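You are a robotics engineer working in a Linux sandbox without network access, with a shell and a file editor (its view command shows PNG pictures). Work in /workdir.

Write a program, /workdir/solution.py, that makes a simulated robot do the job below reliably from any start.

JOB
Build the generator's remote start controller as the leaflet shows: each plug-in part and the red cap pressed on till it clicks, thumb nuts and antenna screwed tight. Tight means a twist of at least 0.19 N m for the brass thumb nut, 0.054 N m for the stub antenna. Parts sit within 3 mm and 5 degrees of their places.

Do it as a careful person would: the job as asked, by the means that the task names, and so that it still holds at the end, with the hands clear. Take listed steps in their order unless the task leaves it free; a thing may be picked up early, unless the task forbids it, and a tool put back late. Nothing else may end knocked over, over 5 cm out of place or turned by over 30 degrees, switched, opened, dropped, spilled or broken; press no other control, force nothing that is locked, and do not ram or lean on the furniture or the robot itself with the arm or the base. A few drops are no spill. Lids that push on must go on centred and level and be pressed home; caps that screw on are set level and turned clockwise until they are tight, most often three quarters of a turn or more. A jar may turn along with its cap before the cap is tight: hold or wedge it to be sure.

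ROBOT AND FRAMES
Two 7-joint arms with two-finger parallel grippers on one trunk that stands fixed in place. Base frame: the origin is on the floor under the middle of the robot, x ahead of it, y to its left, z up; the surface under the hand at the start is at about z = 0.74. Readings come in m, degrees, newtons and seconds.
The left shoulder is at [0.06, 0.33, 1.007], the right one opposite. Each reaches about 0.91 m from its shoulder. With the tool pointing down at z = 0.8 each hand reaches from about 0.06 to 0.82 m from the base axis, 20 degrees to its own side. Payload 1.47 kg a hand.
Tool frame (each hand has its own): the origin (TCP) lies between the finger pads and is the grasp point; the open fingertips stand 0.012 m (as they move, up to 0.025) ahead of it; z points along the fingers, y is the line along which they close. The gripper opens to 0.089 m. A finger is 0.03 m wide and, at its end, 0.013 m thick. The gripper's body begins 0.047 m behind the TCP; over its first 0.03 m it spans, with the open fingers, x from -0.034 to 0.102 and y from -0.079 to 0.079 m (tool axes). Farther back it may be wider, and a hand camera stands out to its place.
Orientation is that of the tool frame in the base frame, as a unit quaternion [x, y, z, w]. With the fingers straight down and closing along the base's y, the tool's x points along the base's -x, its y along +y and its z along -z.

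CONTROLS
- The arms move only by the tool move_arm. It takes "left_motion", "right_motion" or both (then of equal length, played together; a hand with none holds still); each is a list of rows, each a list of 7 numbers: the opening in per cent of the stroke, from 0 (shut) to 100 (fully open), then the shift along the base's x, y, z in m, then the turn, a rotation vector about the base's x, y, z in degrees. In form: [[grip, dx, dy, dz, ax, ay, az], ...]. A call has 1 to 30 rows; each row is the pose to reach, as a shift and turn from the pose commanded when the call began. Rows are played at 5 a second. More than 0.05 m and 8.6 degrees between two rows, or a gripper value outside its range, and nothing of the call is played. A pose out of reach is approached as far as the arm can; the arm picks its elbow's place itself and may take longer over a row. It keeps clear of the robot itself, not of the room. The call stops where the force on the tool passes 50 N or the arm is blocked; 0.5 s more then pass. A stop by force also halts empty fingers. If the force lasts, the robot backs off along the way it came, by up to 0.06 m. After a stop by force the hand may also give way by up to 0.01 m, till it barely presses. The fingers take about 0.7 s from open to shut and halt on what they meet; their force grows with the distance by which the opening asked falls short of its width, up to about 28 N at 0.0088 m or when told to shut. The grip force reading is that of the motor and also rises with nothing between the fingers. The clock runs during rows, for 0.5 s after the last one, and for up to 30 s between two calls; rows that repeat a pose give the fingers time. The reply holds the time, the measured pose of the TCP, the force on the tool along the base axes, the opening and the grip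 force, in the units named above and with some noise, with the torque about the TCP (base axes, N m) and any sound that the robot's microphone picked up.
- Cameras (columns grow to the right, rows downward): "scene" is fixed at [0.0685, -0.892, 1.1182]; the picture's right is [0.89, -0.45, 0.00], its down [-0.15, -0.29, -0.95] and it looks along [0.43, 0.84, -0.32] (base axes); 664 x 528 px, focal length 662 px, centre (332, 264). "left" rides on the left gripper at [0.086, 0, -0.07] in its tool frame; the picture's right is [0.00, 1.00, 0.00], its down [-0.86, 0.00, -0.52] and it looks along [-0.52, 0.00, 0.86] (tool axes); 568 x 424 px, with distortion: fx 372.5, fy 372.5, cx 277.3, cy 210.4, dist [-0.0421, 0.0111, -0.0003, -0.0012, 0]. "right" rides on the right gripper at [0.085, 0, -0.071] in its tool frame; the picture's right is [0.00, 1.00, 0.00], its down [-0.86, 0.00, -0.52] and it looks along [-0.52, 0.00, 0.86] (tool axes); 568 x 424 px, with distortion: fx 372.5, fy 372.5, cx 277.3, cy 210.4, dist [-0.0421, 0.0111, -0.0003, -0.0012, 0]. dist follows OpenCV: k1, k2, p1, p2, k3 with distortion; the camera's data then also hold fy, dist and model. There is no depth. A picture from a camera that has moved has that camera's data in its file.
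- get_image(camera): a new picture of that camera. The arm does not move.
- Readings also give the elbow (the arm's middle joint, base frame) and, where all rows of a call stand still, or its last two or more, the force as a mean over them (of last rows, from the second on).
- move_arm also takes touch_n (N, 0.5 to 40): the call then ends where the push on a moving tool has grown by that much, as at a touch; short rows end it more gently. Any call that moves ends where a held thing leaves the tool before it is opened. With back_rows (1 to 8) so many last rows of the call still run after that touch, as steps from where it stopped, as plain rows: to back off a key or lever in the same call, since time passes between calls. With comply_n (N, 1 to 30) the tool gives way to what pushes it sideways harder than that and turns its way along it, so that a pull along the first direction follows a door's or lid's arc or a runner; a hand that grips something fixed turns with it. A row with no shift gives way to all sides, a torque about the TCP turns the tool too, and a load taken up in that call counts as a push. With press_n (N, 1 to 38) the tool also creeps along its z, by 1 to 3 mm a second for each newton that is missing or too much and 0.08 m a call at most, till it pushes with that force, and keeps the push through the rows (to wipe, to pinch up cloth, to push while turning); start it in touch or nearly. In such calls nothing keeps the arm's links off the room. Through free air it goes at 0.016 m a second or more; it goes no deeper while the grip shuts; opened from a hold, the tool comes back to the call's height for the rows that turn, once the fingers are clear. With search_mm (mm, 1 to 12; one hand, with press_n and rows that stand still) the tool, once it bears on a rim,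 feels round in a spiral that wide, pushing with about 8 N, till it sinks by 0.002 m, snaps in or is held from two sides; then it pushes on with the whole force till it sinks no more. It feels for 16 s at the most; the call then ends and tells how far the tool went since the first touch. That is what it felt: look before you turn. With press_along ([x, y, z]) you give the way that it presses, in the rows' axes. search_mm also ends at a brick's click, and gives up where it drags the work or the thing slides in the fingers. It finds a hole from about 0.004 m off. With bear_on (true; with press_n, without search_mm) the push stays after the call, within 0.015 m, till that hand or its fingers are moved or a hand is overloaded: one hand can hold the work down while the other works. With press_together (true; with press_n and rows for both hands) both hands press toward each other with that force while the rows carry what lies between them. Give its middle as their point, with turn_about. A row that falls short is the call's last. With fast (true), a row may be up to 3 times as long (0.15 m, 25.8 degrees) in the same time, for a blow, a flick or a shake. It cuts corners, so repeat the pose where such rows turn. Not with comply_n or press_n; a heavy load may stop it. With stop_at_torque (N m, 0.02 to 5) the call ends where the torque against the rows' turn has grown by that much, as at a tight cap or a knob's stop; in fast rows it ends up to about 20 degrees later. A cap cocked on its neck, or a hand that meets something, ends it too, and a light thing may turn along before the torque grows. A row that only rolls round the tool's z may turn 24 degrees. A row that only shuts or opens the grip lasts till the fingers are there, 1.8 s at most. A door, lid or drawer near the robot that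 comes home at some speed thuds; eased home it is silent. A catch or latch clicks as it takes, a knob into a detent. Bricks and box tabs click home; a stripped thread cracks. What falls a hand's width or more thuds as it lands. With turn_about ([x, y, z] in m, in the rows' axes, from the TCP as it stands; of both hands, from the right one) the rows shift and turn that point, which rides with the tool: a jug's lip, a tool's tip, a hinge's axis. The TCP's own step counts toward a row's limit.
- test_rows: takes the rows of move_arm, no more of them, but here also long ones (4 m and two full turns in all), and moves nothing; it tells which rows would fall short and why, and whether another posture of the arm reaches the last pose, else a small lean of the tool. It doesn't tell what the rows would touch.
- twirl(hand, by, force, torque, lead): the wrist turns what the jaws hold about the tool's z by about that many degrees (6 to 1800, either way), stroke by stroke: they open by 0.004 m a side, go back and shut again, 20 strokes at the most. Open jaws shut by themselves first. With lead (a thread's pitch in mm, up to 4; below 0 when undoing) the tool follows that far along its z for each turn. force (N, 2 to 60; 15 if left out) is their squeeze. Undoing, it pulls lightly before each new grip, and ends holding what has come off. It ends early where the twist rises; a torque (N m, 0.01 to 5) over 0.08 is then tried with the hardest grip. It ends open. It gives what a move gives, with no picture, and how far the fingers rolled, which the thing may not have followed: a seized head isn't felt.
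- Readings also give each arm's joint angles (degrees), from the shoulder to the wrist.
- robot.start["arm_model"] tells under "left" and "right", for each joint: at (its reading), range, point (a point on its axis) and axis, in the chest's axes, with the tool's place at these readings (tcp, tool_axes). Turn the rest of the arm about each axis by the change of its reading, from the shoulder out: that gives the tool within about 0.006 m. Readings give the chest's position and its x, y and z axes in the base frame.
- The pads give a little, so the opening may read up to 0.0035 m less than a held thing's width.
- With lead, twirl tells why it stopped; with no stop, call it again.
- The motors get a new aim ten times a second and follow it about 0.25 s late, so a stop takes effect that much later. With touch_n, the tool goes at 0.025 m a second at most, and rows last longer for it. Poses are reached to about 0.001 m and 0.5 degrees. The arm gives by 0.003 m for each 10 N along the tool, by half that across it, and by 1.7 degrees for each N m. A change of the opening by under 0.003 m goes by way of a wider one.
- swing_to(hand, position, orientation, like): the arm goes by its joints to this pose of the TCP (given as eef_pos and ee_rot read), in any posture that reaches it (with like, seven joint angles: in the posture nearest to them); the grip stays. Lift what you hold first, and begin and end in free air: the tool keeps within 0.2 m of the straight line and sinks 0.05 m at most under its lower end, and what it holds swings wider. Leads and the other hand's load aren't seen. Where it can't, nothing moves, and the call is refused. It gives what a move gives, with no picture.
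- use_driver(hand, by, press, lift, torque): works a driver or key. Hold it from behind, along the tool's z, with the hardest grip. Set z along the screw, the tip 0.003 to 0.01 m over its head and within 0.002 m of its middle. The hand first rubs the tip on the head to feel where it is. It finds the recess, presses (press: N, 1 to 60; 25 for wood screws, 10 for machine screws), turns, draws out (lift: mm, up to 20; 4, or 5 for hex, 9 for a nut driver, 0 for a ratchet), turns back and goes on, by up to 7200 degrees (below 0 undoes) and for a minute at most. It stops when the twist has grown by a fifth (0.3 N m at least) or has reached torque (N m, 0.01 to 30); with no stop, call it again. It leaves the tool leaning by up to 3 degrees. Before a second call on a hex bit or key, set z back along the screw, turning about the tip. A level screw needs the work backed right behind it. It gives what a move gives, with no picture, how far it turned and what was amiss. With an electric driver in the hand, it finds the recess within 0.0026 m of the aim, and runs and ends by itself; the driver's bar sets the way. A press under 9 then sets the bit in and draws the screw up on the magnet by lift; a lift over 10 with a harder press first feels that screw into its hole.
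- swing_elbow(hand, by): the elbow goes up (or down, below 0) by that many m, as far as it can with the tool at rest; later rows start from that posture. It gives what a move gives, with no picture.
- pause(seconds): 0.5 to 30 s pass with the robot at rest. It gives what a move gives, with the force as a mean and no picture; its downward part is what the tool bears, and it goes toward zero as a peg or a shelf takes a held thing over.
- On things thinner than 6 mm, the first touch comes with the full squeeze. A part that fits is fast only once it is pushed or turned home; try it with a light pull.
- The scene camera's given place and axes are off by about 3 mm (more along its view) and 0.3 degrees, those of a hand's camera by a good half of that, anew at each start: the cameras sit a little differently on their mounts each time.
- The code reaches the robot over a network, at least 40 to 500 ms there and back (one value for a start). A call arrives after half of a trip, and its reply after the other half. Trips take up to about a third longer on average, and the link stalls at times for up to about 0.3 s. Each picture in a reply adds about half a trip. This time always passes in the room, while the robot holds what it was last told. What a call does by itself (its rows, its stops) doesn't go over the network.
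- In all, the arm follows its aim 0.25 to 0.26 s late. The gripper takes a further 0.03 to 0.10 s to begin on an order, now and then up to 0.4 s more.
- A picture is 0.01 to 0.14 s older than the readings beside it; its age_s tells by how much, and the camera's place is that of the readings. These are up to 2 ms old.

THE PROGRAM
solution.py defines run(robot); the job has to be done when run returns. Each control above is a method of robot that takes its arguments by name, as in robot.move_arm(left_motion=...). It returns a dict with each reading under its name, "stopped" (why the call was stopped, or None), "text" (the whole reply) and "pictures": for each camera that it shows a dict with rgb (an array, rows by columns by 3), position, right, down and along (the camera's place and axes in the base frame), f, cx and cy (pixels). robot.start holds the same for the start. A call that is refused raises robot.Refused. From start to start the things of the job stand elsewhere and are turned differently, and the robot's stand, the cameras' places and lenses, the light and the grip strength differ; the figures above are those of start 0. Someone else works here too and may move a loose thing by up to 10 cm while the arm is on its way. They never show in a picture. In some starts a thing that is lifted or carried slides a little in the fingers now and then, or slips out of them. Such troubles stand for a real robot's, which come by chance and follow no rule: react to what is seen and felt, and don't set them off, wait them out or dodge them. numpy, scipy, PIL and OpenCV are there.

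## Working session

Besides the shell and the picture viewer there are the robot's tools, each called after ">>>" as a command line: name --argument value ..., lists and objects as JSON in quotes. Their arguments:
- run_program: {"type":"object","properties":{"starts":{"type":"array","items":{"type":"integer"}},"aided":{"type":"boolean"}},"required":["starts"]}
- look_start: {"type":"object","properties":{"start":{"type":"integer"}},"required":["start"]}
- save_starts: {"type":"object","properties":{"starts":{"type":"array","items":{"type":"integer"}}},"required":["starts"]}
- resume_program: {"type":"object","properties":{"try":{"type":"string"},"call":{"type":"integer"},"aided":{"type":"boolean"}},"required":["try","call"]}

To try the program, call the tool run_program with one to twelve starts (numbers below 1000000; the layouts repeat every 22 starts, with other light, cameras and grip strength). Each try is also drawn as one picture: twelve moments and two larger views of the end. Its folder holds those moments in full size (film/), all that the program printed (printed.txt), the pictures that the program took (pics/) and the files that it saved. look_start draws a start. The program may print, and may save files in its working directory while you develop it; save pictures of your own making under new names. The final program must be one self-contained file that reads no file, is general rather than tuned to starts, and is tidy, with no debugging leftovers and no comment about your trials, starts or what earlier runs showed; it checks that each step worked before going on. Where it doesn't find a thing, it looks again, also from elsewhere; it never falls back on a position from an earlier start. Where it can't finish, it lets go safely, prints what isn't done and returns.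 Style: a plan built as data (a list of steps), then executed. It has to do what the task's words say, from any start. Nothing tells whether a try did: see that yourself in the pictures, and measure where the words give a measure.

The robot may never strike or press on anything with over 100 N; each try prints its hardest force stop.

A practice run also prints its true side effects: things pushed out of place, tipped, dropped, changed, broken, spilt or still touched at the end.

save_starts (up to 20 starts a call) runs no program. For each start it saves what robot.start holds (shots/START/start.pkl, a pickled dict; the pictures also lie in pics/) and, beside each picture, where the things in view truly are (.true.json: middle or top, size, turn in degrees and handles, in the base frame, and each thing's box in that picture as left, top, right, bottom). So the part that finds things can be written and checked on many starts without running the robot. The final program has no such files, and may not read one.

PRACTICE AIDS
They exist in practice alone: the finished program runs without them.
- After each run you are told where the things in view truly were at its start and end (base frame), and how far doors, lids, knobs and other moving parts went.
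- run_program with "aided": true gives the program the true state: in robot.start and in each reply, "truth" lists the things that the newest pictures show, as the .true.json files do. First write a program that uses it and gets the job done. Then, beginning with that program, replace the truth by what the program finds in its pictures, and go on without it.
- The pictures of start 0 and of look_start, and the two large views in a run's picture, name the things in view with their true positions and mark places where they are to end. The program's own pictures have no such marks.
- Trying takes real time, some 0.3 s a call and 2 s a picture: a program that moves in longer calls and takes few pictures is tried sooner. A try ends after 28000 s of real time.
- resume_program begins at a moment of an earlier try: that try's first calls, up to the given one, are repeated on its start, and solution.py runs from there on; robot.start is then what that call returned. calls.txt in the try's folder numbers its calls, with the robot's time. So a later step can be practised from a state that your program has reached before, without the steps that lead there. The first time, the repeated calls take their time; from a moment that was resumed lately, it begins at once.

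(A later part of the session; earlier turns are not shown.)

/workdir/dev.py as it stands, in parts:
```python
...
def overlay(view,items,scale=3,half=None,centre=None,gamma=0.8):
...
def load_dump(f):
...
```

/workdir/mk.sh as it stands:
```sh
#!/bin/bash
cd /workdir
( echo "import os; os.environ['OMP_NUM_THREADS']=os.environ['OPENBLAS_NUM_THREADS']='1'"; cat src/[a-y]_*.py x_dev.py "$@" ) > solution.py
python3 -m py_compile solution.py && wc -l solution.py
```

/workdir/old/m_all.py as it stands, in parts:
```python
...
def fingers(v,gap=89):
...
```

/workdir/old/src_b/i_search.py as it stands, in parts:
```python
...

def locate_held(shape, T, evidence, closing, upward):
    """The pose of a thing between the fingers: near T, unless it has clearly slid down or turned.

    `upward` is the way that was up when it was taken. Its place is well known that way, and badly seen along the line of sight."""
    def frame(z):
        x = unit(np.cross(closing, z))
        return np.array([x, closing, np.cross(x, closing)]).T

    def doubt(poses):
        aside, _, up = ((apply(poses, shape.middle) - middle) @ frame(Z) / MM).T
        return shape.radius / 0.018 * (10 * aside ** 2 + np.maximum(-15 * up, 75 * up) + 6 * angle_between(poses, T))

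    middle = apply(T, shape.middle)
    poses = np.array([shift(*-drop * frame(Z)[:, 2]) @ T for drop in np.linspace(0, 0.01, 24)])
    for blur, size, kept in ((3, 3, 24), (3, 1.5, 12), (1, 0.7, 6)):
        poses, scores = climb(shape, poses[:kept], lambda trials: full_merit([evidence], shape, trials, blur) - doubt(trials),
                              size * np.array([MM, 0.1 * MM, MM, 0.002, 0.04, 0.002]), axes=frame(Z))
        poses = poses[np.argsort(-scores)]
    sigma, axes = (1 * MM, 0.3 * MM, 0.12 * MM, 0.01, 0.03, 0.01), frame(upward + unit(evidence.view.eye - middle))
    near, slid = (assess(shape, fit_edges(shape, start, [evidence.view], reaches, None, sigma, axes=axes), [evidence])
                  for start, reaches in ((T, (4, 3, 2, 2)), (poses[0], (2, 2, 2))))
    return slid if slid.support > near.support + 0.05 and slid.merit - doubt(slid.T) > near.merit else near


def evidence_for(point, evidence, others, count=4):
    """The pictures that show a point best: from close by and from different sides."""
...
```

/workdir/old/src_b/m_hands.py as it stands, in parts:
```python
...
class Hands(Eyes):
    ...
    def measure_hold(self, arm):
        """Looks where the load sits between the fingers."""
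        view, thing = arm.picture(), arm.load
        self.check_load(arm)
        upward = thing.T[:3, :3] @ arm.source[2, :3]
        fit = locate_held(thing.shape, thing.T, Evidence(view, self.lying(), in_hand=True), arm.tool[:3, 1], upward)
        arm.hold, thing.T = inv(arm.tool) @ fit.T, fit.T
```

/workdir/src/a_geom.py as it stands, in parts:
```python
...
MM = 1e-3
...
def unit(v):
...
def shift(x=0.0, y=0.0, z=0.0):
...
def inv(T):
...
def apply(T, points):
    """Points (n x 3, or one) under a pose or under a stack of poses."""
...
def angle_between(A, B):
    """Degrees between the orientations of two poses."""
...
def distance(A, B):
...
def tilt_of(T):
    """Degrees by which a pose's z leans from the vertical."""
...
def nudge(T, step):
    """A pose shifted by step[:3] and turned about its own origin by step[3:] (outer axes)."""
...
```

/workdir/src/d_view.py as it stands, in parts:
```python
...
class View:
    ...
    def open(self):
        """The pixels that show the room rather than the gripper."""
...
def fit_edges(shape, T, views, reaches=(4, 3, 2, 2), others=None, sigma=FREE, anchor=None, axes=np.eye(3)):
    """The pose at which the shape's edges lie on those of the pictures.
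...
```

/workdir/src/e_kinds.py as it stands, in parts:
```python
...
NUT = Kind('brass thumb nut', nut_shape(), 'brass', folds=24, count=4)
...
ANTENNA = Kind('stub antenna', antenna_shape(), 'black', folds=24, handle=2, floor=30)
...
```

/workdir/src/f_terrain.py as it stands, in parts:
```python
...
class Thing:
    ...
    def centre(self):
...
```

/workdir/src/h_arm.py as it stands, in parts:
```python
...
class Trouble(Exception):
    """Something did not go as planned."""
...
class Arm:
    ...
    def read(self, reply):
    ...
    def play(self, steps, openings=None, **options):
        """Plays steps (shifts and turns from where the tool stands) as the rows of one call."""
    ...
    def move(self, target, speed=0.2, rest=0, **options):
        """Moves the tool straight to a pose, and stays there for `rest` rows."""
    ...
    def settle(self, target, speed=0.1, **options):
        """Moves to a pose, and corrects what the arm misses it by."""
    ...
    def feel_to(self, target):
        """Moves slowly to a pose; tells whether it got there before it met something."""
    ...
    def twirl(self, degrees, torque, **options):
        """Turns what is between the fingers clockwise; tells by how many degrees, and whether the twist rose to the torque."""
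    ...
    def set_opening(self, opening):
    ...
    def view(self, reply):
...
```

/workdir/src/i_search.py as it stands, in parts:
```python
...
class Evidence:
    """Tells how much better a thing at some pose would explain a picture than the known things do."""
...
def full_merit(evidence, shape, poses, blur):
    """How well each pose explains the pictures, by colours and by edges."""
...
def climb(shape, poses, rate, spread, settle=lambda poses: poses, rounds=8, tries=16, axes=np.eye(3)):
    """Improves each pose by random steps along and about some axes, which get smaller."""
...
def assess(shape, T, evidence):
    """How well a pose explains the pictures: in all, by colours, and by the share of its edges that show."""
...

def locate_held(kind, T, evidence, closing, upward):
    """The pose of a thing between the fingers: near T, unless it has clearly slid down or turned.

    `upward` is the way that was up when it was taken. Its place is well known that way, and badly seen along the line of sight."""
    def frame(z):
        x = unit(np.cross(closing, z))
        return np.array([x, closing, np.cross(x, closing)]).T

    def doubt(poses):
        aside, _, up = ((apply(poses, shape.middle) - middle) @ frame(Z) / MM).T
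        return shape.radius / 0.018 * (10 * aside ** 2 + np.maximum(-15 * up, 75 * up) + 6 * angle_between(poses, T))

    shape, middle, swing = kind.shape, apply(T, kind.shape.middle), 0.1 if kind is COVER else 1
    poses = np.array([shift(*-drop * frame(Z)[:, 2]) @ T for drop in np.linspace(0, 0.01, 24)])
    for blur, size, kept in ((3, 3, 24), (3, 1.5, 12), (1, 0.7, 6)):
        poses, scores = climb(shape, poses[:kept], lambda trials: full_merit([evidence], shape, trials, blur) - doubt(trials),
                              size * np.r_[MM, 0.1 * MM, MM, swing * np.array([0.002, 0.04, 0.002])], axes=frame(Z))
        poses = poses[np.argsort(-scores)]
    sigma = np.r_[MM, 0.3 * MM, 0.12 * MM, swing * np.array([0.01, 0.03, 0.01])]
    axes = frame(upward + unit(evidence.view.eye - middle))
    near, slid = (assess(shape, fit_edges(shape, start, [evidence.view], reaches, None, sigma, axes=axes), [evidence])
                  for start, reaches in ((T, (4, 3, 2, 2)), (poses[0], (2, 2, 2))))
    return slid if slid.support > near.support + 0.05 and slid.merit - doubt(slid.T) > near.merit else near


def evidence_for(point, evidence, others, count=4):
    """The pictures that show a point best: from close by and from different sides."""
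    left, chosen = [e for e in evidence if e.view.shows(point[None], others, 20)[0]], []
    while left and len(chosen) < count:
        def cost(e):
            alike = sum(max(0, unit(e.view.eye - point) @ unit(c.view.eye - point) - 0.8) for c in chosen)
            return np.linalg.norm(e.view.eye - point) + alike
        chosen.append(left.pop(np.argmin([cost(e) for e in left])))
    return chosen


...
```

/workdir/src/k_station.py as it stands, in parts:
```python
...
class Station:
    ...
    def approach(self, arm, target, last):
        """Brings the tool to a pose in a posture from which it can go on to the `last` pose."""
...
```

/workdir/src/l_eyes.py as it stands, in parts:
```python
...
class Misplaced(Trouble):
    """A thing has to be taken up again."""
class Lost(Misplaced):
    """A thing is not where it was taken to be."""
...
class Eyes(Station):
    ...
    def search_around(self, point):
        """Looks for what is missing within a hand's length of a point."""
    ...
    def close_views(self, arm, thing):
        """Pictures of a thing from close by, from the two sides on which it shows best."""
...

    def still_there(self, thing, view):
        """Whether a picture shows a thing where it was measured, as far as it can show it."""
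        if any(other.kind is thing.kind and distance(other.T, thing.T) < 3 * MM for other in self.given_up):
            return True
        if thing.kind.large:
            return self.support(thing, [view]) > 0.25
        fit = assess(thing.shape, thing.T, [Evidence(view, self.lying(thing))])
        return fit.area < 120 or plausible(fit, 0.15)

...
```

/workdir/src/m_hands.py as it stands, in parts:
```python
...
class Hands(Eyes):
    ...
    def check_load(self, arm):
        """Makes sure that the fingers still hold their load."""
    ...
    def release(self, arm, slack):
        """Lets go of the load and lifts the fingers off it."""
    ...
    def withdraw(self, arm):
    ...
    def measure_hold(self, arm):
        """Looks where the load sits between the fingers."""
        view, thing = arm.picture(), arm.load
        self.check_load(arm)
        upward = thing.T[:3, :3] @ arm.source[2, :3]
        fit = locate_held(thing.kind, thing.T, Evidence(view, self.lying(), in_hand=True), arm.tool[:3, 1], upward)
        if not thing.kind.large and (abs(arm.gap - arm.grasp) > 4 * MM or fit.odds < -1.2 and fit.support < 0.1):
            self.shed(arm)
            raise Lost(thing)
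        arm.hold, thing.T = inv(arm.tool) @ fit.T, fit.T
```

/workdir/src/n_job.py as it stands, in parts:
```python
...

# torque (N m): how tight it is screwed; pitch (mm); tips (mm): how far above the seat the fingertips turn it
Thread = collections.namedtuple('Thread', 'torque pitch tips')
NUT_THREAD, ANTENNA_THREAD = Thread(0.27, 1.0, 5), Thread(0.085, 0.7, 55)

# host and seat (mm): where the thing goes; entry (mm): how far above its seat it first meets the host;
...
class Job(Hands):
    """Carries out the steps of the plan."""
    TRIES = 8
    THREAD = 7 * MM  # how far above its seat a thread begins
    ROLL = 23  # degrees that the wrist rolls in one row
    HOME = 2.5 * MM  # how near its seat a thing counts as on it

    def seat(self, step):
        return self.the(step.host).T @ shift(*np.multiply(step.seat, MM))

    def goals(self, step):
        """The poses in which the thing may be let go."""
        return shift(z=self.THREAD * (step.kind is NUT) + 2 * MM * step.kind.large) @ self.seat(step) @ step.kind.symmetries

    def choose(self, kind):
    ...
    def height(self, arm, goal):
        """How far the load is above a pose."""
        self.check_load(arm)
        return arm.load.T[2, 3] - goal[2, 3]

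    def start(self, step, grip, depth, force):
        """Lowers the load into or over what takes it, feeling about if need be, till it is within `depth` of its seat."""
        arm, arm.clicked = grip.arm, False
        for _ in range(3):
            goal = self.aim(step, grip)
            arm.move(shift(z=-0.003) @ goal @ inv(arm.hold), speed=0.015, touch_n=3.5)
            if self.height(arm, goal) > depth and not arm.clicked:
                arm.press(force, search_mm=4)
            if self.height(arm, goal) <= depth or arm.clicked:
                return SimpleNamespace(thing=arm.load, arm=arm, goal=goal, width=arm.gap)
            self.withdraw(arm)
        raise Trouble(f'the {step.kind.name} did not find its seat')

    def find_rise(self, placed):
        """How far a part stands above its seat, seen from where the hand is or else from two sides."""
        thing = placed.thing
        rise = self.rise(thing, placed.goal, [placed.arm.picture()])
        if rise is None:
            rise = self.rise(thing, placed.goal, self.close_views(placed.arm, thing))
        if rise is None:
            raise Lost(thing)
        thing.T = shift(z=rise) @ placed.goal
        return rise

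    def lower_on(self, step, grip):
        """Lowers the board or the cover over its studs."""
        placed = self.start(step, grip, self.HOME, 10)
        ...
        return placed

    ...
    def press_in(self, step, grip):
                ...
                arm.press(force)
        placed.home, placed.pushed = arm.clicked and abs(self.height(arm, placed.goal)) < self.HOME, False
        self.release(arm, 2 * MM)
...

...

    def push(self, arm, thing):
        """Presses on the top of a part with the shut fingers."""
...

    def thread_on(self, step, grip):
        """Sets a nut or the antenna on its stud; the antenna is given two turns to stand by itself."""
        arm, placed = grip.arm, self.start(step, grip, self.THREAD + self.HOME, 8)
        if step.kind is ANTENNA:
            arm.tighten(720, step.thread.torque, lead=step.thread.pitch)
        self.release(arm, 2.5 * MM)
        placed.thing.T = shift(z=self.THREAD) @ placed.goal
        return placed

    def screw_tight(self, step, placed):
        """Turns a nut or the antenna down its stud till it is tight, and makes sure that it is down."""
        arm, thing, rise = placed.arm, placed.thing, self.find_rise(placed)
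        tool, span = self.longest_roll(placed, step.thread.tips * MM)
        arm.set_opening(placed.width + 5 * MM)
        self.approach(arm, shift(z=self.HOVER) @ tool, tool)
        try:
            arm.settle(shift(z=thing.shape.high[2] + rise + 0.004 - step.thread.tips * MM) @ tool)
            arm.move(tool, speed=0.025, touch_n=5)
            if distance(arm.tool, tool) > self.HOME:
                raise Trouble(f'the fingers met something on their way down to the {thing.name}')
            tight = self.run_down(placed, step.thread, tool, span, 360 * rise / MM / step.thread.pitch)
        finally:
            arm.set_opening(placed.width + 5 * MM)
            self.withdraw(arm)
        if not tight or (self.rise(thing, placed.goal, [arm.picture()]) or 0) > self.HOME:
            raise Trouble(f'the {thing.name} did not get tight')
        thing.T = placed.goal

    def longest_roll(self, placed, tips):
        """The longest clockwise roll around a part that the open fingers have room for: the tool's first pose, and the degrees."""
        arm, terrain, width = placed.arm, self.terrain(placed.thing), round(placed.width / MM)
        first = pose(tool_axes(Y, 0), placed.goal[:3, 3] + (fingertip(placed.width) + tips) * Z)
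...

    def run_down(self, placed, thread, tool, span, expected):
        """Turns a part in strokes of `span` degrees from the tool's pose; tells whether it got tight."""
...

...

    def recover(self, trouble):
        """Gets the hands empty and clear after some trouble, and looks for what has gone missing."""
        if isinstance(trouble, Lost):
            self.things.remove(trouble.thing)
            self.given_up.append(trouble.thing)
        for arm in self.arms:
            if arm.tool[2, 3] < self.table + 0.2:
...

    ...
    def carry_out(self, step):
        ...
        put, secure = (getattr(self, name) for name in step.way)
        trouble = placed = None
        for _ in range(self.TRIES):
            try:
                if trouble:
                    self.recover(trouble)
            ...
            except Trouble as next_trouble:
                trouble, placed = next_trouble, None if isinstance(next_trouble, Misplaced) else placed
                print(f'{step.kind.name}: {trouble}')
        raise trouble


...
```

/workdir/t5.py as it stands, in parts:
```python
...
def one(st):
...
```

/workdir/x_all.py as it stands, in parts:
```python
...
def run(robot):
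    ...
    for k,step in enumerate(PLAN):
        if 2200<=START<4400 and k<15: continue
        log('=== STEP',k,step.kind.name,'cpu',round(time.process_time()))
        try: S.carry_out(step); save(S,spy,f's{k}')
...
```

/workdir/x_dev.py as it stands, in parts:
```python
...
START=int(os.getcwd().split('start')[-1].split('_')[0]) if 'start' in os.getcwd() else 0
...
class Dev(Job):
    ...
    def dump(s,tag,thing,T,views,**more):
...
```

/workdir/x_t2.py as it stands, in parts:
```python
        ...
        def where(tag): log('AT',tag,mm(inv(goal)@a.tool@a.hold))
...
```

```bash
cd /workdir; python3 - <<'EOF'
import pickle,numpy as np
np.set_printoptions(precision=1,suppress=True)
for f,n,tl,out in pickle.load(open('hold_rows.pkl','rb')):
    if n in('cover','antenna') or max(abs(out[0][1]),abs(out[1][1]))>3.5 or np.linalg.norm(out[1][0])>0.003:
        print(f[5:-9],n,round(tl,1),' | '.join(f'{e*1e3} {t:.1f}' for e,t in (out[0],out[1],out[3])))
EOF
```

```text
022_start138/d_0163 nut 0.5 [-0.6  0.3 -0.6] -4.5 | [-0.2  1.2 -1. ] 2.7 | [-0.4  1.2 -0.8] -4.5
022_start138/d_0747 cover 0.3 [-0.3  0.3 -0.8] -0.7 | [-0.3  0.5 -0.9] -0.6 | [-0.3  0.5 -1. ] -0.6
022_start139/d_0483 fuse 0.2 [-0.4 -0.3  0.3] 0.2 | [ 0.6  3.3 -0.4] 12.4 | [ 0.7  0.6 -5.8] 1.5
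022_start139/d_0485 fuse 0.3 [ 0.   3.7 -3.2] -11.7 | [ 0.1  3.9 -3.1] -11.1 | [ 0.2  4.1 -7. ] -10.9
022_start139/d_0672 block 89.8 [-1.1 -2.2 -0.7] -0.2 | [-1.3 -2.1 -2.3] -0.6 | [-1.4 -1.5 -1.7] -0.7
022_start139/d_0955 cover 0.4 [-0.8 -0.5 -0.3] 0.4 | [-0.9 -0.6 -0.3] 0.3 | [-0.9 -0.6 -0.3] 0.3
022_start139/d_1249 antenna 0.2 [-1.2  1.1  0.3] -0.8 | [-0.8  0.3 -0. ] 0.3 | [-1.1  0.7  0.2] -0.7
022_start140/d_0957 cover 0.2 [ 0.   0.2 -0.6] 0.2 | [ 2.6  0.9 -0.6] 3.8 | [-0.4  0.2  1.1] 0.4
022_start140/d_0959 cover 0.5 [ 4.1 -0.4 -0.9] -2.5 | [ 4.  -0.5 -1. ] -2.6 | [ 4.  -0.5 -1. ] -2.6
022_start140/d_0968 cover 0.1 [ 3.6 -0.4 -1.7] -2.9 | [ 3.7 -0.5 -1.5] -2.9 | [ 3.7 -0.4 -1.5] -2.9
022_start140/d_0977 cover 0.2 [ 3.9  0.1 -2. ] -2.8 | [ 3.8  0.  -1.8] -2.7 | [ 6.4  1.  -2.5] -0.7
022_start140/d_0979 cover 0.2 [ 6.2  0.2 -1.8] -5.8 | [ 6.4  0.5 -1.9] -5.6 | [ 6.4  0.3 -1.9] -5.6
022_start140/d_0987 cover 0.3 [ 5.1 -0.2 -2.1] -3.7 | [ 5.3 -0.1 -2. ] -3.7 | [ 5.3 -0.  -2. ] -3.7
022_start140/d_1023 cover 0.3 [-0.   0.  -0.8] 0.3 | [ 4.1  0.1 -1.7] 3.4 | [-0.2  0.2 -0.4] 0.3
022_start141/d_0359 fuse 86.8 [ 0.3  2.4 -0.6] 8.8 | [ 2.5 -0.5 -1.4] 1.5 | [ 1.2 -0.7 -1.1] 8.4
022_start141/d_0476 fuse 0.4 [-0.5 -0.2  1. ] -0.6 | [-0.5  1.1 -0.6] 6.7 | [-0.4 -0.2 -0.4] -0.4
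022_start141/d_0478 fuse 0.4 [-0.7  0.7 -0.8] -6.6 | [-0.7  0.7 -0.8] -5.9 | [-0.7  0.7 -0.8] -6.6
022_start141/d_0552 block 0.1 [1.  0.6 0. ] 0.1 | [1.1 1.1 1.2] 4.0 | [0.3 0.1 0.9] 0.1
022_start141/d_0798 relay 0.1 [ 1.2 -0.8 -0.6] 0.1 | [ 1.4 -1.6 -2.7] 3.2 | [ 1.6 -1.2 -2.6] 1.1
022_start141/d_0845 cover 0.1 [ 0.3  0.1 -0.2] 0.1 | [ 0.4  0.  -0.2] 0.2 | [ 0.5  0.1 -0.2] 0.3
022_start142/d_0089 cap 0.3 [ 0.3  1.2 -0.6] -4.7 | [-0.1  1.3 -0.6] -2.4 | [ 0.3  2.1 -1.8] -3.8
022_start142/d_0621 relay 0.1 [-0.4  0.3  0.4] -3.9 | [-0.3  0.2  0.4] -3.2 | [-0.4  0.3  0.3] -2.3
022_start142/d_0767 cover 0.2 [-1.8 -0.3 -0.5] 0.2 | [-1.1 -0.4 -0.2] 0.6 | [-1.2 -1.  -1.3] 0.3
022_start142/d_0872 nut 0.2 [-0.4 -0.3  0.3] -3.8 | [-0.5 -0.2  0.3] -3.0 | [-0.5 -0.3  0.3] -3.8
022_start142/d_0962 antenna 0.1 [-1.4  1.   0.1] -0.9 | [-1.6  1.1  0.2] 0.3 | [-1.3  0.6 -0. ] -0.9
022_start2211/d_0240 cover 0.1 [-0.7 -0.1 -0.2] -0.9 | [-0.2 -0.1  0.2] -0.7 | [-0.2 -0.2  0.2] -0.8
022_start2211/d_0720 antenna 0.4 [ 1.5 -1.   0. ] -0.6 | [ 1.8 -2.1 -0.3] 3.3 | [ 1.3 -1.2 -0. ] -0.5
022_start2211/d_0722 antenna 0.2 [ 1.1 -1.5 -2.3] -5.8 | [ 1.2 -1.8 -2.4] -5.3 | [ 1.1 -1.5 -2.3] -5.7
022_start2211/d_0761 antenna 92.7 [-2.2 -2.  -0.1] -0.3 | [-1.  -1.  -2.1] -0.1 | [-0.9 -0.9 -2.1] -0.4
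022_start2211/d_0786 antenna 0.0 [ 0.3  0.3 -0.7] 0.0 | [-1.  -0.4 -0.6] 4.8 | [-1.3 -0.6 -0.1] 1.1
022_start2211/d_0809 antenna 0.1 [ 0.1 -0.8 -0.3] -0.9 | [ 1.1 -1.7 -1.9] 4.6 | [ 0.1 -0.8 -0.3] -1.0
```

```bash
cd /workdir; cat > t25.py <<'EOF'
from dev import *
ims=[]
for f in sys.argv[1:]:
    d=load_dump(f'runs/{f}_hold.pkl'); kind=d['kind']; T=d['T']; v=d['views'][0]
    ev=Evidence(v,d['things'],True)
    fit=locate_held(kind,T,ev,d['tool'][:3,1],T[:3,:3]@d['source'][2,:3])
    a=assess(kind.shape,T,[ev])
    print(f,'prior',round(a.merit),round(a.odds,1),round(a.support,2),round(a.area),'fit',round(fit.merit),round(fit.odds,1),round(fit.support,2),round(float(angle_between(T,fit.T)),1),(apply(fit.T,kind.shape.middle)-apply(T,kind.shape.middle))*1e3)
    c=apply(T,kind.shape.middle)
    ims+=[overlay(v,[],3,75,c),overlay(v,[(kind.shape,T)],3,75,c),overlay(v,[(kind.shape,fit.T)],3,75,c)]
cv2.imwrite('v/a.jpg',np.vstack([np.hstack(ims[k:k+3]) for k in range(0,len(ims),3)]))
EOF
python3 t25.py 022_start139/d_0483 022_start141/d_0476 022_start141/d_0552
```

```text
022_start139/d_0483 prior -115 0.1 0.18 438 fit 1093 1.3 0.56 12.5 [ 0.926  3.682 -0.697]
022_start141/d_0476 prior -248 -0.2 0.21 806 fit 864 0.0 0.5 7.3 [-0.032  1.304 -1.566]
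022_start141/d_0552 prior -1950 -1.9 0.19 796 fit -943 -1.6 0.34 4.0 [0.105 0.447 1.242]
```

View /workdir/v/a.jpg

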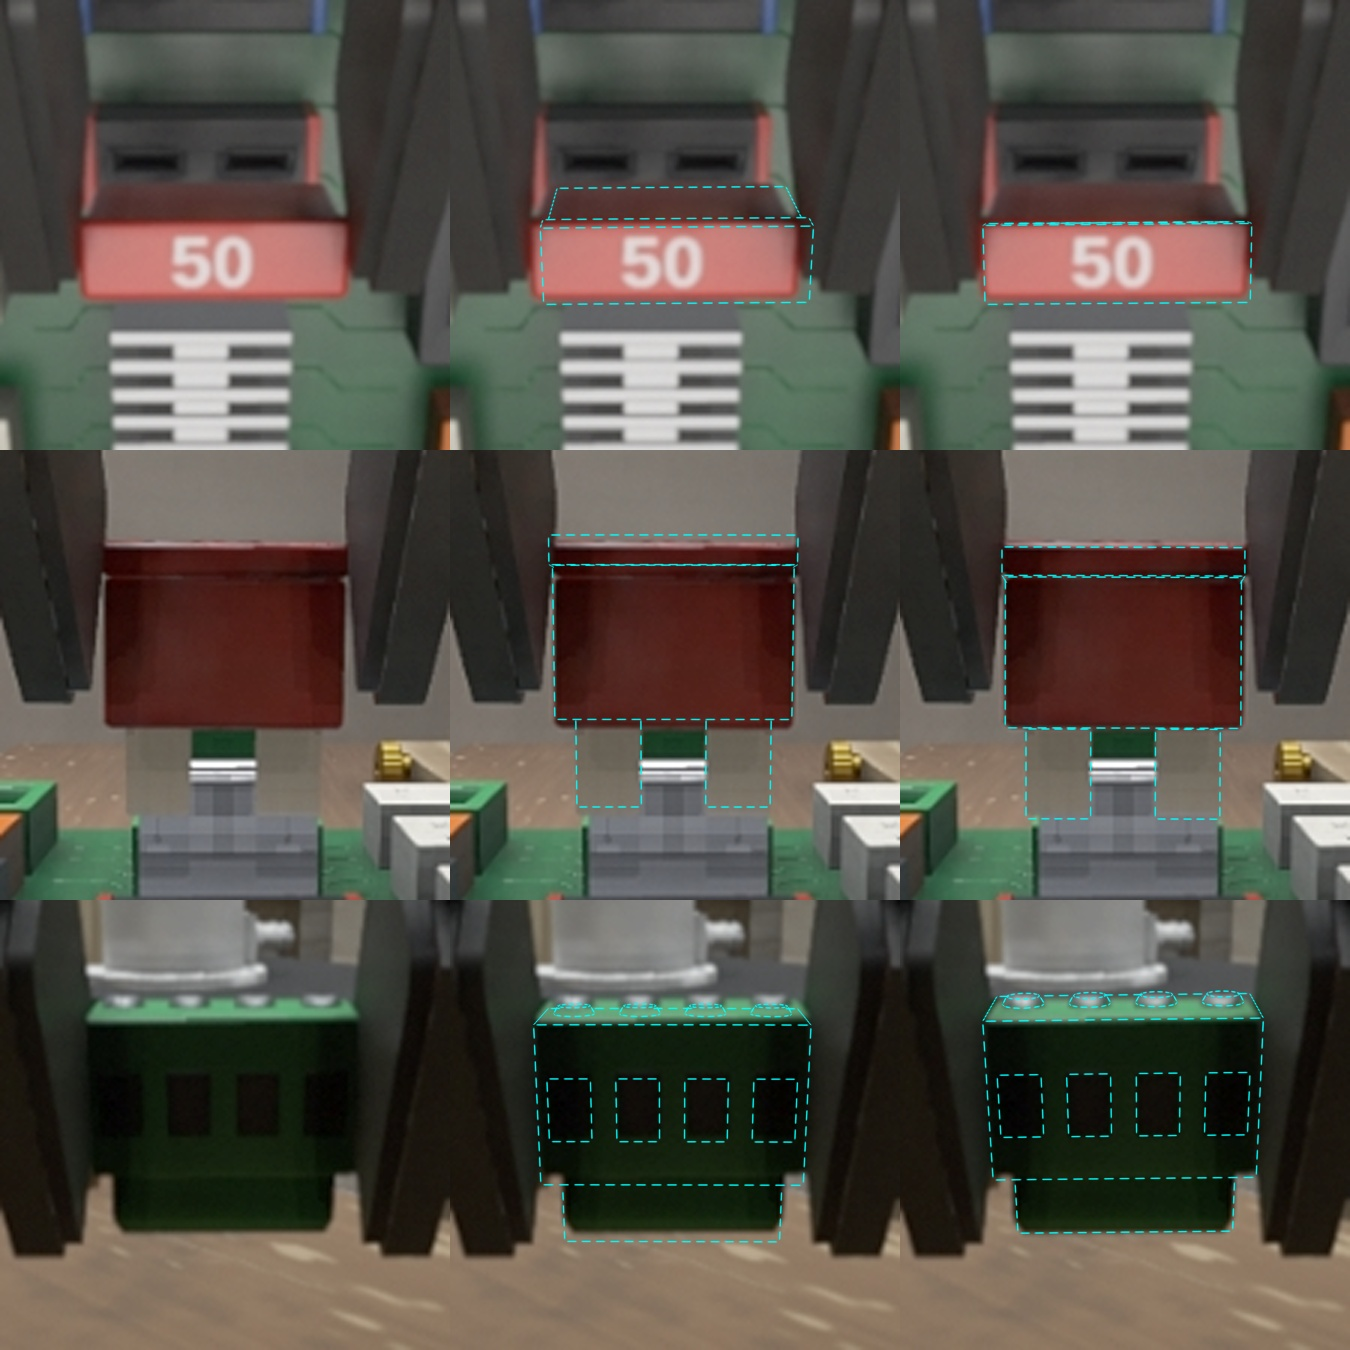

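```bash
cd /workdir; cat > t24.py <<'EOF'
from dev import *
def cands(kind, T, evidence, closing, upward):
    def frame(z):
        x = unit(np.cross(closing, z))
        return np.array([x, closing, np.cross(x, closing)]).T
    def doubt(poses):
        aside, _, up = ((apply(poses, shape.middle) - middle) @ frame(Z) / MM).T
        return shape.radius / 0.018 * (10 * aside ** 2 + np.maximum(-15 * up, 75 * up) + 6 * angle_between(poses, T))
    shape, middle = kind.shape, apply(T, kind.shape.middle)
    axes = frame(upward + unit(evidence.view.eye - middle))
    out=[assess(shape,T,[evidence])]
    for sw in (0.3,1):
        sigma = np.r_[MM, 0.5 * MM, 0.12 * MM, 0.01*sw, 0.03*sw, 0.01*sw]
        out.append(assess(shape, fit_edges(shape, T, [evidence.view], (5,4,3,2,2), None, sigma, axes=axes), [evidence]))
        poses = np.array([shift(*-drop * frame(Z)[:, 2]) @ T for drop in np.linspace(0, 0.01, 24)])
        for blur, size, kept in ((3, 3, 24), (3, 1.5, 12), (1, 0.7, 6)):
            poses, scores = climb(shape, poses[:kept], lambda trials: full_merit([evidence], shape, trials, blur) - doubt(trials),
                              size * np.r_[MM, 0.15 * MM, MM, (sw==1)*np.array([0.002, 0.04, 0.002])], axes=frame(Z))
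            poses = poses[np.argsort(-scores)]
        out.append(assess(shape, fit_edges(shape, poses[0], [evidence.view], (2,2,2), None, sigma, axes=axes), [evidence]))
    for f in out:
        f.move=(apply(f.T,shape.middle)-middle)@frame(Z)/MM; f.angle=float(angle_between(f.T,T)); f.doubt=float(doubt(f.T))
    return out
rows=[]; last=('',-99); rng=np.random.default_rng(int(sys.argv[1]))
fs=[]
for f in sorted(glob.glob('runs/02[012]*/d_*hold.pkl')):
    key=(f[:-15],int(f[-13:-9])); skip=key[0]==last[0] and key[1]-last[1]<12; last=key
    if not skip: fs.append(f)
for f in fs[int(sys.argv[1])::2]:
    d=pickle.load(open(f,'rb'))
    c=[t for t in d['truth'] or () if t['name']==d['name']]
    if not c or 'source' not in d: continue
    d=load_dump(f); kind=d['kind']; T=d['T']
    mid=apply(T,kind.shape.middle); t=min(c,key=lambda t:np.linalg.norm(t['centre']-mid))
    if np.linalg.norm(t['centre']-mid)>0.02: continue
    ev=Evidence(d['views'][0],d['things'],True); cl=d['tool'][:3,1]; C=shift(*kind.shape.middle)
    for mode,step in enumerate([np.zeros(6),np.r_[0,0,0.004,0,0,0],np.r_[0,0,0.002,cl*rng.choice([-1,1])*(0.05 if kind.large else 0.17)]]):
        P=nudge(T@C,step)@inv(C)
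        out=cands(kind,P,ev,cl,P[:3,:3]@d['source'][2,:3])
        for o in out: o.err=(apply(o.T,kind.shape.middle)-t['centre'])*1e3; o.terr=float(tilt_of(o.T)-t['tilt']); o.rerr=float(angle_between(o.T,T))
        rows.append((f,d['name'].split()[-1],mode,out))
pickle.dump(rows,open(f'hold_rows{sys.argv[1]}.pkl','wb'))
EOF
(python3 t24.py 0 & python3 t24.py 1 & wait) > t24.out 2>&1 &
python3 - <<'EOF'
def sub(f,a,b,n=1):
    s=open(f).read(); assert s.count(a)>=1,(f,a); open(f,'w').write(s.replace(a,b) if n==0 else s.replace(a,b,n))
f='src/n_job.py'
sub(f,'''# torque (N m): how tight it is screwed; pitch (mm); tips (mm): how far above the seat the fingertips turn it
Thread = collections.namedtuple('Thread', 'torque pitch tips')
NUT_THREAD, ANTENNA_THREAD = Thread(0.27, 1.0, 5), Thread(0.085, 0.7, 55)
''','''# tight (N m): the twist that it has to withstand; final (N m): the twist that it is then given; pitch and length (mm) of
# the thread; tips (mm): how far above the seat the fingertips turn it
Thread = collections.namedtuple('Thread', 'tight final pitch length tips')
NUT_THREAD, ANTENNA_THREAD = Thread(0.2, 0.27, 1.0, 7, 5), Thread(0.06, 0.085, 0.7, 2.2, 55)
''')
sub(f,"    THREAD = 7 * MM  # how far above its seat a thread begins\n","")
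sub(f,'''        return shift(z=self.THREAD * (step.kind is NUT) + 2 * MM * step.kind.large) @ self.seat(step) @ step.kind.symmetries
''','''        return shift(z=MM * (step.thread.length if step.thread else 2 * step.kind.large)) @ self.seat(step) @ step.kind.symmetries
''')
sub(f,"return SimpleNamespace(thing=arm.load, arm=arm, goal=goal, width=arm.gap)","return SimpleNamespace(thing=arm.load, arm=arm, goal=goal, width=arm.gap, turned=0, doubtful=False)")
s=open(f).read()
a=s.index('    def find_rise'); b=s.index('    def lower_on')
s=s[:a]+'''    def find_rise(self, placed):
        """How far a part stands above its seat, seen from two sides."""
        thing = placed.thing
        rise = self.rise(thing, placed.goal, self.close_views(placed.arm, thing))
        if rise is None:
            raise Lost(thing)
        thing.T = shift(z=rise) @ placed.goal
        return rise

'''+s[b:]
a=s.index("        placed.home, placed.pushed"); b=s.index('    def push(')
s=s[:a]+'''        self.check_load(arm)
        self.release(arm, 2 * MM)
        return placed

    def click_home(self, step, placed):
        """Makes sure that a part has clicked home; if not, pushes it with the shut fingers."""
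        if not placed.arm.clicked:
            self.find_rise(placed)
            self.push(placed.arm, placed.thing)
        if not placed.arm.clicked and self.find_rise(placed) > MM:
            raise (Misplaced if placed.doubtful else Trouble)(f'the {step.kind.name} did not click')
        placed.thing.T = placed.goal

'''+s[b:]
a=s.index("    def thread_on"); b=s.index('    def longest_roll')
s=s[:a]+'''    def thread_on(self, step, grip):
        """Sets a nut or the antenna on its stud; the antenna is given two turns to stand by itself."""
        arm, thread = grip.arm, step.thread
        placed = self.start(step, grip, thread.length * MM + self.HOME, 8)
        if step.kind is ANTENNA:
            placed.turned, _ = arm.twirl(720, thread.final, lead=thread.pitch)
        self.release(arm, 2.5 * MM)
        placed.thing.T = shift(z=thread.length * MM) @ placed.goal
        return placed

    def screw_tight(self, step, placed):
        """Turns a nut or the antenna down its stud till it is tight; looks at it if that comes too soon or not at all."""
        arm, thing, thread = placed.arm, placed.thing, step.thread
        if placed.doubtful and self.find_rise(placed) > thread.length * MM + 2 * self.HOME:
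            raise Misplaced(f'the {thing.name} is not on its thread')
        tool, span = self.longest_roll(placed, thread.tips * MM)
        arm.set_opening(placed.width + 5 * MM)
        self.approach(arm, shift(z=self.HOVER) @ tool, tool)
        try:
            arm.settle(shift(z=thing.shape.high[2] + (thread.length + 4 - thread.tips) * MM) @ tool)
            if not arm.feel_to(tool):
                raise Trouble(f'the fingers met something on their way down to the {thing.name}')
            tight = self.run_down(placed, thread, tool, span)
        finally:
            arm.set_opening(placed.width + 5 * MM)
            self.withdraw(arm)
        if not tight or placed.turned < 0.6 * 360 * thread.length / thread.pitch and self.find_rise(placed) > self.HOME:
            raise Trouble(f'the {thing.name} did not get tight on its seat')
        thing.T = placed.goal

'''+s[b:]
a=s.index("    def run_down"); b=s.index('    def recover')
s=s[:a]+'''    def run_down(self, placed, thread, tool, span):
        """Turns a part in strokes of `span` degrees from the tool's pose; tells whether it got tight."""
        arm, expected = placed.arm, 360 * thread.length / thread.pitch
        arm.set_opening(placed.width - 5 * MM)
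        if arm.gap < placed.width - 3.5 * MM:
            raise Trouble(f'the {placed.thing.name} is not between the fingers')
        if span > 100:
            return any(self.twist(placed, thread, tool, 720, lead=thread.pitch) for _ in range(4 + round(expected / 720)))
        rolls = np.linspace(0, -math.radians(span), 1 + math.ceil(span / self.ROLL))
        angles = np.r_[rolls, rolls[-1], rolls[::-1]]
        openings = placed.width + np.where(np.arange(len(angles)) <= len(rolls), -4 * MM, 4.5 * MM)
        repeats, due = 30 // len(angles), True
        for _ in range(round((expected + 1500) / span / repeats)):
            if due and self.twist(placed, thread, tool, min(span, 46) - 4):
                return True
            arm.opening = openings[-1]
            arm.move(tool)
            arm.play(np.tile(angles[:, None] * np.r_[0, 0, 0, Z], (repeats, 1)), np.tile(openings, repeats), stop_at_torque=0.1)
            placed.turned += span * repeats / (2 if arm.stopped else 1)
            due = arm.stopped or placed.turned > expected + 360
        return False

    def twist(self, placed, thread, tool, degrees, **options):
        """Turns a part; tells whether it withstands the twist that counts as tight, and if so gives it the final one."""
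        for _ in range(4):
            rolled, withstood = self.twirl_from(placed, tool, degrees, thread.tight, **options)
            if not withstood:
                return False
            if rolled <= 6:
                for _ in range(2):
                    self.twirl_from(placed, tool, min(degrees, 30), thread.final, **options)
                return True
        return False

    def twirl_from(self, placed, tool, degrees, torque, **options):
        """Turns a part from the tool's pose, which is centred on it meanwhile."""
        arm = placed.arm
        arm.set_opening(placed.width + 4.5 * MM)
        arm.move(tool)
        rolled, withstood = arm.twirl(degrees, torque, **options)
        closing = arm.tool[:3, 1]
        tool[:3, 3] += closing * (closing @ (arm.tool[:3, 3] - tool[:3, 3]))
        placed.turned += rolled
        return rolled, withstood

'''+s[b:]
s=s.replace('''        if isinstance(trouble, Lost):
            self.things.remove(trouble.thing)
            self.given_up.append(trouble.thing)
''','''        lost = trouble.thing if isinstance(trouble, Lost) else None
        again = lost and self.was_given_up(lost)
        if lost:
            self.things.remove(lost)
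            self.given_up.append(lost)
''').replace('''        if isinstance(trouble, Lost):
            self.search_around(np.r_[trouble.thing.centre[:2], self.table])
''','''        if lost and not again:
            self.search_around(np.r_[lost.centre[:2], self.table])
''').replace('''        trouble = placed = None
        for _ in range(self.TRIES):''','''        trouble = placed = None
        for arm in self.arms:
            arm.tried = []
        for _ in range(self.TRIES):''').replace('''                trouble, placed = next_trouble, None if isinstance(next_trouble, Misplaced) else placed
''','''                trouble, placed = next_trouble, None if isinstance(next_trouble, Misplaced) else placed
                if placed:
                    placed.doubtful = True
''')
open(f,'w').write(s)
f='src/l_eyes.py'
sub(f,'''    def still_there(self, thing, view):
        """Whether a picture shows a thing where it was measured, as far as it can show it."""
        if any(other.kind is thing.kind and distance(other.T, thing.T) < 3 * MM for other in self.given_up):
''','''    def was_given_up(self, thing):
        """Whether a thing of this kind has gone missing from this very place before."""
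        return any(other.kind is thing.kind and np.linalg.norm(other.centre - thing.centre) < 4 * MM for other in self.given_up)

    def still_there(self, thing, view):
        """Whether a picture shows a thing where it was measured, as far as it can show it."""
        if self.was_given_up(thing):
''')
EOF
sleep 420; cat t24.out; ls hold_rows*
```

```text
hold_rows.pkl
hold_rows0.pkl
hold_rows1.pkl
```

```bash
cd /workdir; cat > t26.py <<'EOF'
import pickle,numpy as np,itertools
np.set_printoptions(precision=1,suppress=True)
rows=pickle.load(open('hold_rows0.pkl','rb'))+pickle.load(open('hold_rows1.pkl','rb'))
print(len(rows))
def ev(rule,show=False):
    s=''
    for mode in range(3):
        R=[r for r in rows if r[2]==mode]; P=[rule(r[3]) for r in R]
        xy=np.array([np.linalg.norm(p.err[:2]) for p in P]); z=np.array([abs(p.err[2]) for p in P]); t=np.array([max(abs(p.terr),0) for p in P])
        s+=' | xy %.2f >2.5:%d z %.2f >2.5:%d tilt %.2f >3.5:%d'%(np.sqrt(np.mean(xy**2)),(xy>2.5).sum(),np.sqrt(np.mean(z**2)),(z>2.5).sum(),np.sqrt(np.mean(t**2)),(t>3.5).sum())
        if show and mode==0:
            for r,p in zip(R,P):
                if np.linalg.norm(p.err[:2])>2.5 or abs(p.err[2])>2.5 or abs(p.terr)>3.5: print(r[0][5:-9],r[1],p.err,round(p.terr,1),[(round(o.support,2),round(o.angle)) for o in r[3]],r[3].index(p))
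    return s
for k in range(5): print(k,ev(lambda o:o[k]))
for a,b in itertools.product((0.005,0.012,0.025),(0.005,0.012,0.025)):
    print(a,b,ev(lambda o:max(o[1:],key=lambda f:f.support-a*np.linalg.norm(f.move*(1.5,0,1))-b*f.angle)))
for w in (1,2,4,8):
    print('merit',w,ev(lambda o:max(o[1:],key=lambda f:f.merit-w*f.doubt)))
print(ev(lambda o:max(o[1:],key=lambda f:f.support-0.012*np.linalg.norm(f.move*(1.5,0,1))-0.012*f.angle),True))
EOF
python3 t26.py
```

```text
351
0  | xy 1.12 >2.5:1 z 0.66 >2.5:1 tilt 1.38 >3.5:4 | xy 1.12 >2.5:1 z 3.99 >2.5:116 tilt 1.38 >3.5:4 | xy 1.12 >2.5:1 z 2.05 >2.5:17 tilt 8.52 >3.5:102
1  | xy 1.02 >2.5:1 z 0.63 >2.5:1 tilt 1.26 >3.5:3 | xy 1.16 >2.5:4 z 3.87 >2.5:114 tilt 1.33 >3.5:4 | xy 1.14 >2.5:1 z 2.02 >2.5:20 tilt 8.48 >3.5:102
2  | xy 1.27 >2.5:5 z 1.11 >2.5:6 tilt 1.31 >3.5:4 | xy 1.28 >2.5:2 z 1.24 >2.5:6 tilt 1.29 >3.5:4 | xy 1.88 >2.5:16 z 2.11 >2.5:18 tilt 8.28 >3.5:102
3  | xy 1.06 >2.5:1 z 0.63 >2.5:1 tilt 1.36 >3.5:3 | xy 1.17 >2.5:2 z 3.87 >2.5:113 tilt 1.38 >3.5:3 | xy 1.14 >2.5:1 z 2.00 >2.5:19 tilt 8.31 >3.5:101
4  | xy 1.41 >2.5:4 z 1.05 >2.5:3 tilt 2.70 >3.5:13 | xy 1.34 >2.5:5 z 1.14 >2.5:5 tilt 2.49 >3.5:9 | xy 1.49 >2.5:11 z 1.22 >2.5:7 tilt 3.34 >3.5:18
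0.005 0.005  | xy 1.31 >2.5:3 z 0.99 >2.5:2 tilt 1.97 >3.5:7 | xy 1.27 >2.5:3 z 1.16 >2.5:4 tilt 2.14 >3.5:6 | xy 1.48 >2.5:11 z 1.31 >2.5:9 tilt 3.83 >3.5:24
0.005 0.012  | xy 1.31 >2.5:3 z 1.00 >2.5:3 tilt 1.89 >3.5:6 | xy 1.25 >2.5:3 z 1.15 >2.5:5 tilt 1.73 >3.5:4 | xy 1.44 >2.5:10 z 1.47 >2.5:10 tilt 4.91 >3.5:37
0.005 0.025  | xy 1.23 >2.5:3 z 1.16 >2.5:7 tilt 1.41 >3.5:5 | xy 1.24 >2.5:2 z 1.26 >2.5:6 tilt 1.31 >3.5:4 | xy 1.69 >2.5:14 z 1.91 >2.5:16 tilt 7.66 >3.5:86
0.012 0.005  | xy 1.26 >2.5:2 z 0.95 >2.5:2 tilt 1.94 >3.5:6 | xy 1.24 >2.5:2 z 1.13 >2.5:4 tilt 2.12 >3.5:6 | xy 1.41 >2.5:10 z 1.22 >2.5:7 tilt 3.83 >3.5:23
0.012 0.012  | xy 1.15 >2.5:1 z 0.91 >2.5:2 tilt 1.78 >3.5:5 | xy 1.22 >2.5:2 z 1.07 >2.5:3 tilt 1.73 >3.5:4 | xy 1.31 >2.5:7 z 1.36 >2.5:10 tilt 4.98 >3.5:38
0.012 0.025  | xy 1.17 >2.5:2 z 1.05 >2.5:5 tilt 1.33 >3.5:4 | xy 1.23 >2.5:2 z 1.28 >2.5:6 tilt 1.28 >3.5:4 | xy 1.51 >2.5:11 z 1.87 >2.5:14 tilt 7.66 >3.5:86
0.025 0.005  | xy 1.12 >2.5:1 z 0.77 >2.5:1 tilt 1.81 >3.5:4 | xy 1.25 >2.5:3 z 1.20 >2.5:6 tilt 1.68 >3.5:5 | xy 1.33 >2.5:9 z 1.24 >2.5:6 tilt 3.83 >3.5:23
0.025 0.012  | xy 1.14 >2.5:1 z 0.79 >2.5:1 tilt 1.80 >3.5:5 | xy 1.26 >2.5:3 z 1.15 >2.5:5 tilt 1.82 >3.5:6 | xy 1.24 >2.5:5 z 1.35 >2.5:8 tilt 5.30 >3.5:43
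0.025 0.025  | xy 1.08 >2.5:0 z 0.75 >2.5:1 tilt 1.28 >3.5:4 | xy 1.21 >2.5:2 z 1.22 >2.5:7 tilt 1.21 >3.5:3 | xy 1.33 >2.5:5 z 1.68 >2.5:9 tilt 7.67 >3.5:87
merit 1  | xy 1.35 >2.5:3 z 1.03 >2.5:2 tilt 2.31 >3.5:10 | xy 1.24 >2.5:3 z 1.14 >2.5:5 tilt 2.10 >3.5:7 | xy 1.46 >2.5:11 z 1.22 >2.5:7 tilt 3.24 >3.5:18
merit 2  | xy 1.19 >2.5:1 z 0.87 >2.5:1 tilt 2.10 >3.5:5 | xy 1.23 >2.5:3 z 1.14 >2.5:4 tilt 2.04 >3.5:6 | xy 1.36 >2.5:9 z 1.22 >2.5:7 tilt 2.96 >3.5:16
merit 4  | xy 1.10 >2.5:0 z 0.89 >2.5:1 tilt 1.25 >3.5:2 | xy 1.14 >2.5:1 z 1.16 >2.5:5 tilt 1.57 >3.5:4 | xy 1.30 >2.5:6 z 1.26 >2.5:6 tilt 4.51 >3.5:30
merit 8  | xy 1.04 >2.5:0 z 0.68 >2.5:0 tilt 1.24 >3.5:2 | xy 1.15 >2.5:2 z 1.30 >2.5:8 tilt 0.99 >3.5:2 | xy 1.25 >2.5:4 z 1.21 >2.5:4 tilt 6.27 >3.5:57Traceback (most recent call last):
  File "/workdir/t26.py", line 20, in <module>
    print(ev(lambda o:max(o[1:],key=lambda f:f.support-0.012*np.linalg.norm(f.move*(1.5,0,1))-0.012*f.angle),True))
          ~~^^^^^^^^^^^^^^^^^^^^^^^^^^^^^^^^^^^^^^^^^^^^^^^^^^^^^^^^^^^^^^^^^^^^^^^^^^^^^^^^^^^^^^^^^^^^^^^^^^^^^^
  File "/workdir/t26.py", line 13, in ev
    if np.linalg.norm(p.err[:2])>2.5 or abs(p.err[2])>2.5 or abs(p.terr)>3.5: print(r[0][5:-9],r[1],p.err,round(p.terr,1),[(round(o.support,2),round(o.angle)) for o in r[3]],r[3].index(p))
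                                                                                                                                                                              ~~~~~~~~~~^^^
ValueError: The truth value of an array with more than one element is ambiguous. Use a.any() or a.all()
```

```bash
cd /workdir; sed -i '/^for k in range(5)/,$d' t26.py; sed -i 's/,r\[3\].index(p))/)/' t26.py; cat >> t26.py <<'EOF'
rule=lambda o:max(o[1:],key=lambda f:f.merit-3.5*f.doubt)
print(ev(rule,True))
print('no3',ev(lambda o:max([o[1],o[2],o[4]],key=lambda f:f.merit-3.5*f.doubt)))
print('no1',ev(lambda o:max([o[3],o[2],o[4]],key=lambda f:f.merit-3.5*f.doubt)))
print('3,4',ev(lambda o:max([o[3],o[4]],key=lambda f:f.merit-3.5*f.doubt)))
for r in rows:
    if r[1] in('cover','antenna') and r[2]==0: p=rule(r[3]); print(r[1],p.err,round(p.terr,1))
EOF
python3 t26.py
```

```text
351
022_start139/d_0483 fuse [ 0.8  0.5 -4.7] 0.8 [(np.float32(0.18), 0), (np.float32(0.29), 1), (np.float32(0.4), 1), (np.float32(0.29), 1), (np.float32(0.62), 13)]
022_start141/d_0359 fuse [ 0.9 -1.  -0.5] 8.6 [(np.float32(0.17), 0), (np.float32(0.19), 0), (np.float32(0.27), 0), (np.float32(0.19), 1), (np.float32(0.26), 3)]
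022_start142/d_0546 module [-0.4  0.3 -2.9] 3.6 [(np.float32(0.34), 0), (np.float32(0.63), 0), (np.float32(0.61), 0), (np.float32(0.63), 0), (np.float32(0.74), 4)]
022_start142/d_0872 nut [-0.3  0.3 -0.4] -3.8 [(np.float32(0.46), 0), (np.float32(0.46), 0), (np.float32(0.47), 0), (np.float32(0.46), 1), (np.float32(0.43), 7)]
 | xy 1.11 >2.5:0 z 0.92 >2.5:2 tilt 1.30 >3.5:3 | xy 1.22 >2.5:2 z 1.12 >2.5:4 tilt 1.98 >3.5:5 | xy 1.28 >2.5:5 z 1.25 >2.5:6 tilt 4.30 >3.5:27
no3  | xy 1.12 >2.5:0 z 0.96 >2.5:2 tilt 1.77 >3.5:4 | xy 1.21 >2.5:2 z 1.12 >2.5:4 tilt 1.98 >3.5:5 | xy 1.28 >2.5:5 z 1.24 >2.5:6 tilt 4.34 >3.5:27
no1  | xy 1.10 >2.5:0 z 0.92 >2.5:2 tilt 1.31 >3.5:3 | xy 1.22 >2.5:2 z 1.11 >2.5:4 tilt 1.98 >3.5:5 | xy 1.30 >2.5:6 z 1.24 >2.5:6 tilt 4.22 >3.5:27
3,4  | xy 1.09 >2.5:0 z 0.84 >2.5:1 tilt 1.28 >3.5:3 | xy 1.28 >2.5:4 z 1.22 >2.5:7 tilt 2.41 >3.5:8 | xy 1.25 >2.5:6 z 1.21 >2.5:6 tilt 3.29 >3.5:17
antenna [-1.5  1.3  0.2] 0.6
cover [ 0.3  0.5 -0.9] 0.2
antenna [-1.  -0.9 -2. ] 0.1
antenna [ 0.5 -1.2 -0.5] 2.1
cover [ 0.   0.6 -1.3] -0.3
cover [-0.4 -1.5 -0.5] 0.3
cover [-0.4  0.5 -0.2] 0.2
cover [ 0.4  0.  -0.2] 0.2
cover [-1.  -0.9 -0.8] 0.2
antenna [-1.5  0.5  0.1] -0.7
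cover [ 1.2 -1.4 -0.2] -0.9
antenna [ 1.2 -0.8 -0.2] -0.4
antenna [ 0.   0.5 -0.6] 0.3
```

```bash
cd /workdir; python3 - <<'EOF'
def sub(f,a,b,n=1):
    s=open(f).read(); assert s.count(a)>=1,(f,a); open(f,'w').write(s.replace(a,b) if n==0 else s.replace(a,b,n))
f='src/i_search.py'
s=open(f).read()
a=s.index('def locate_held'); b=s.index('def evidence_for')
s=s[:a]+'''def locate_held(shape, T, evidence, closing, upward):
    """The pose of a thing between the fingers: near T, unless it has clearly slid down or turned.

    `upward` is the way that was up when it was taken. Its place is well known that way, and badly seen along the line of sight."""
    def frame(z):
        x = unit(np.cross(closing, z))
        return np.array([x, closing, np.cross(x, closing)]).T

    def doubt(poses):
        aside, _, up = ((apply(poses, shape.middle) - middle) @ frame(Z) / MM).T
        return shape.radius / 0.018 * (10 * aside ** 2 + np.maximum(-15 * up, 75 * up) + 6 * angle_between(poses, T))

    middle = apply(T, shape.middle)
    poses = np.array([shift(*-drop * frame(Z)[:, 2]) @ T for drop in np.linspace(0, 0.01, 24)])
    for blur, size, kept in ((3, 3, 24), (3, 1.5, 12), (1, 0.7, 6)):
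        poses, scores = climb(shape, poses[:kept], lambda trials: full_merit([evidence], shape, trials, blur) - doubt(trials),
                              size * np.array([MM, 0.15 * MM, MM, 0.002, 0.04, 0.002]), axes=frame(Z))
        poses = poses[np.argsort(-scores)]
    sigma, axes = (1 * MM, 0.5 * MM, 0.12 * MM, 0.01, 0.03, 0.01), frame(upward + unit(evidence.view.eye - middle))
    fits = [assess(shape, fit_edges(shape, start, [evidence.view], reaches, None, sigma, axes=axes), [evidence])
            for start, reaches in ((T, (5, 4, 3, 2, 2)), (poses[0], (2, 2, 2)))]
    return max(fits, key=lambda fit: fit.merit - 4 * doubt(fit.T))


'''+s[b:]
open(f,'w').write(s)
sub('src/m_hands.py','locate_held(thing.kind,','locate_held(thing.shape,')
sub('x_all.py',"        if 2200<=START<4400 and k<15: continue\n","        if k not in json.load(open('/workdir/steps.json')).get(str(START),range(20)): continue\n")
EOF
echo '{"140":[15,16,18,19]}' > steps.json; ./mk.sh x_all.py
```

```text
2527 solution.py
```

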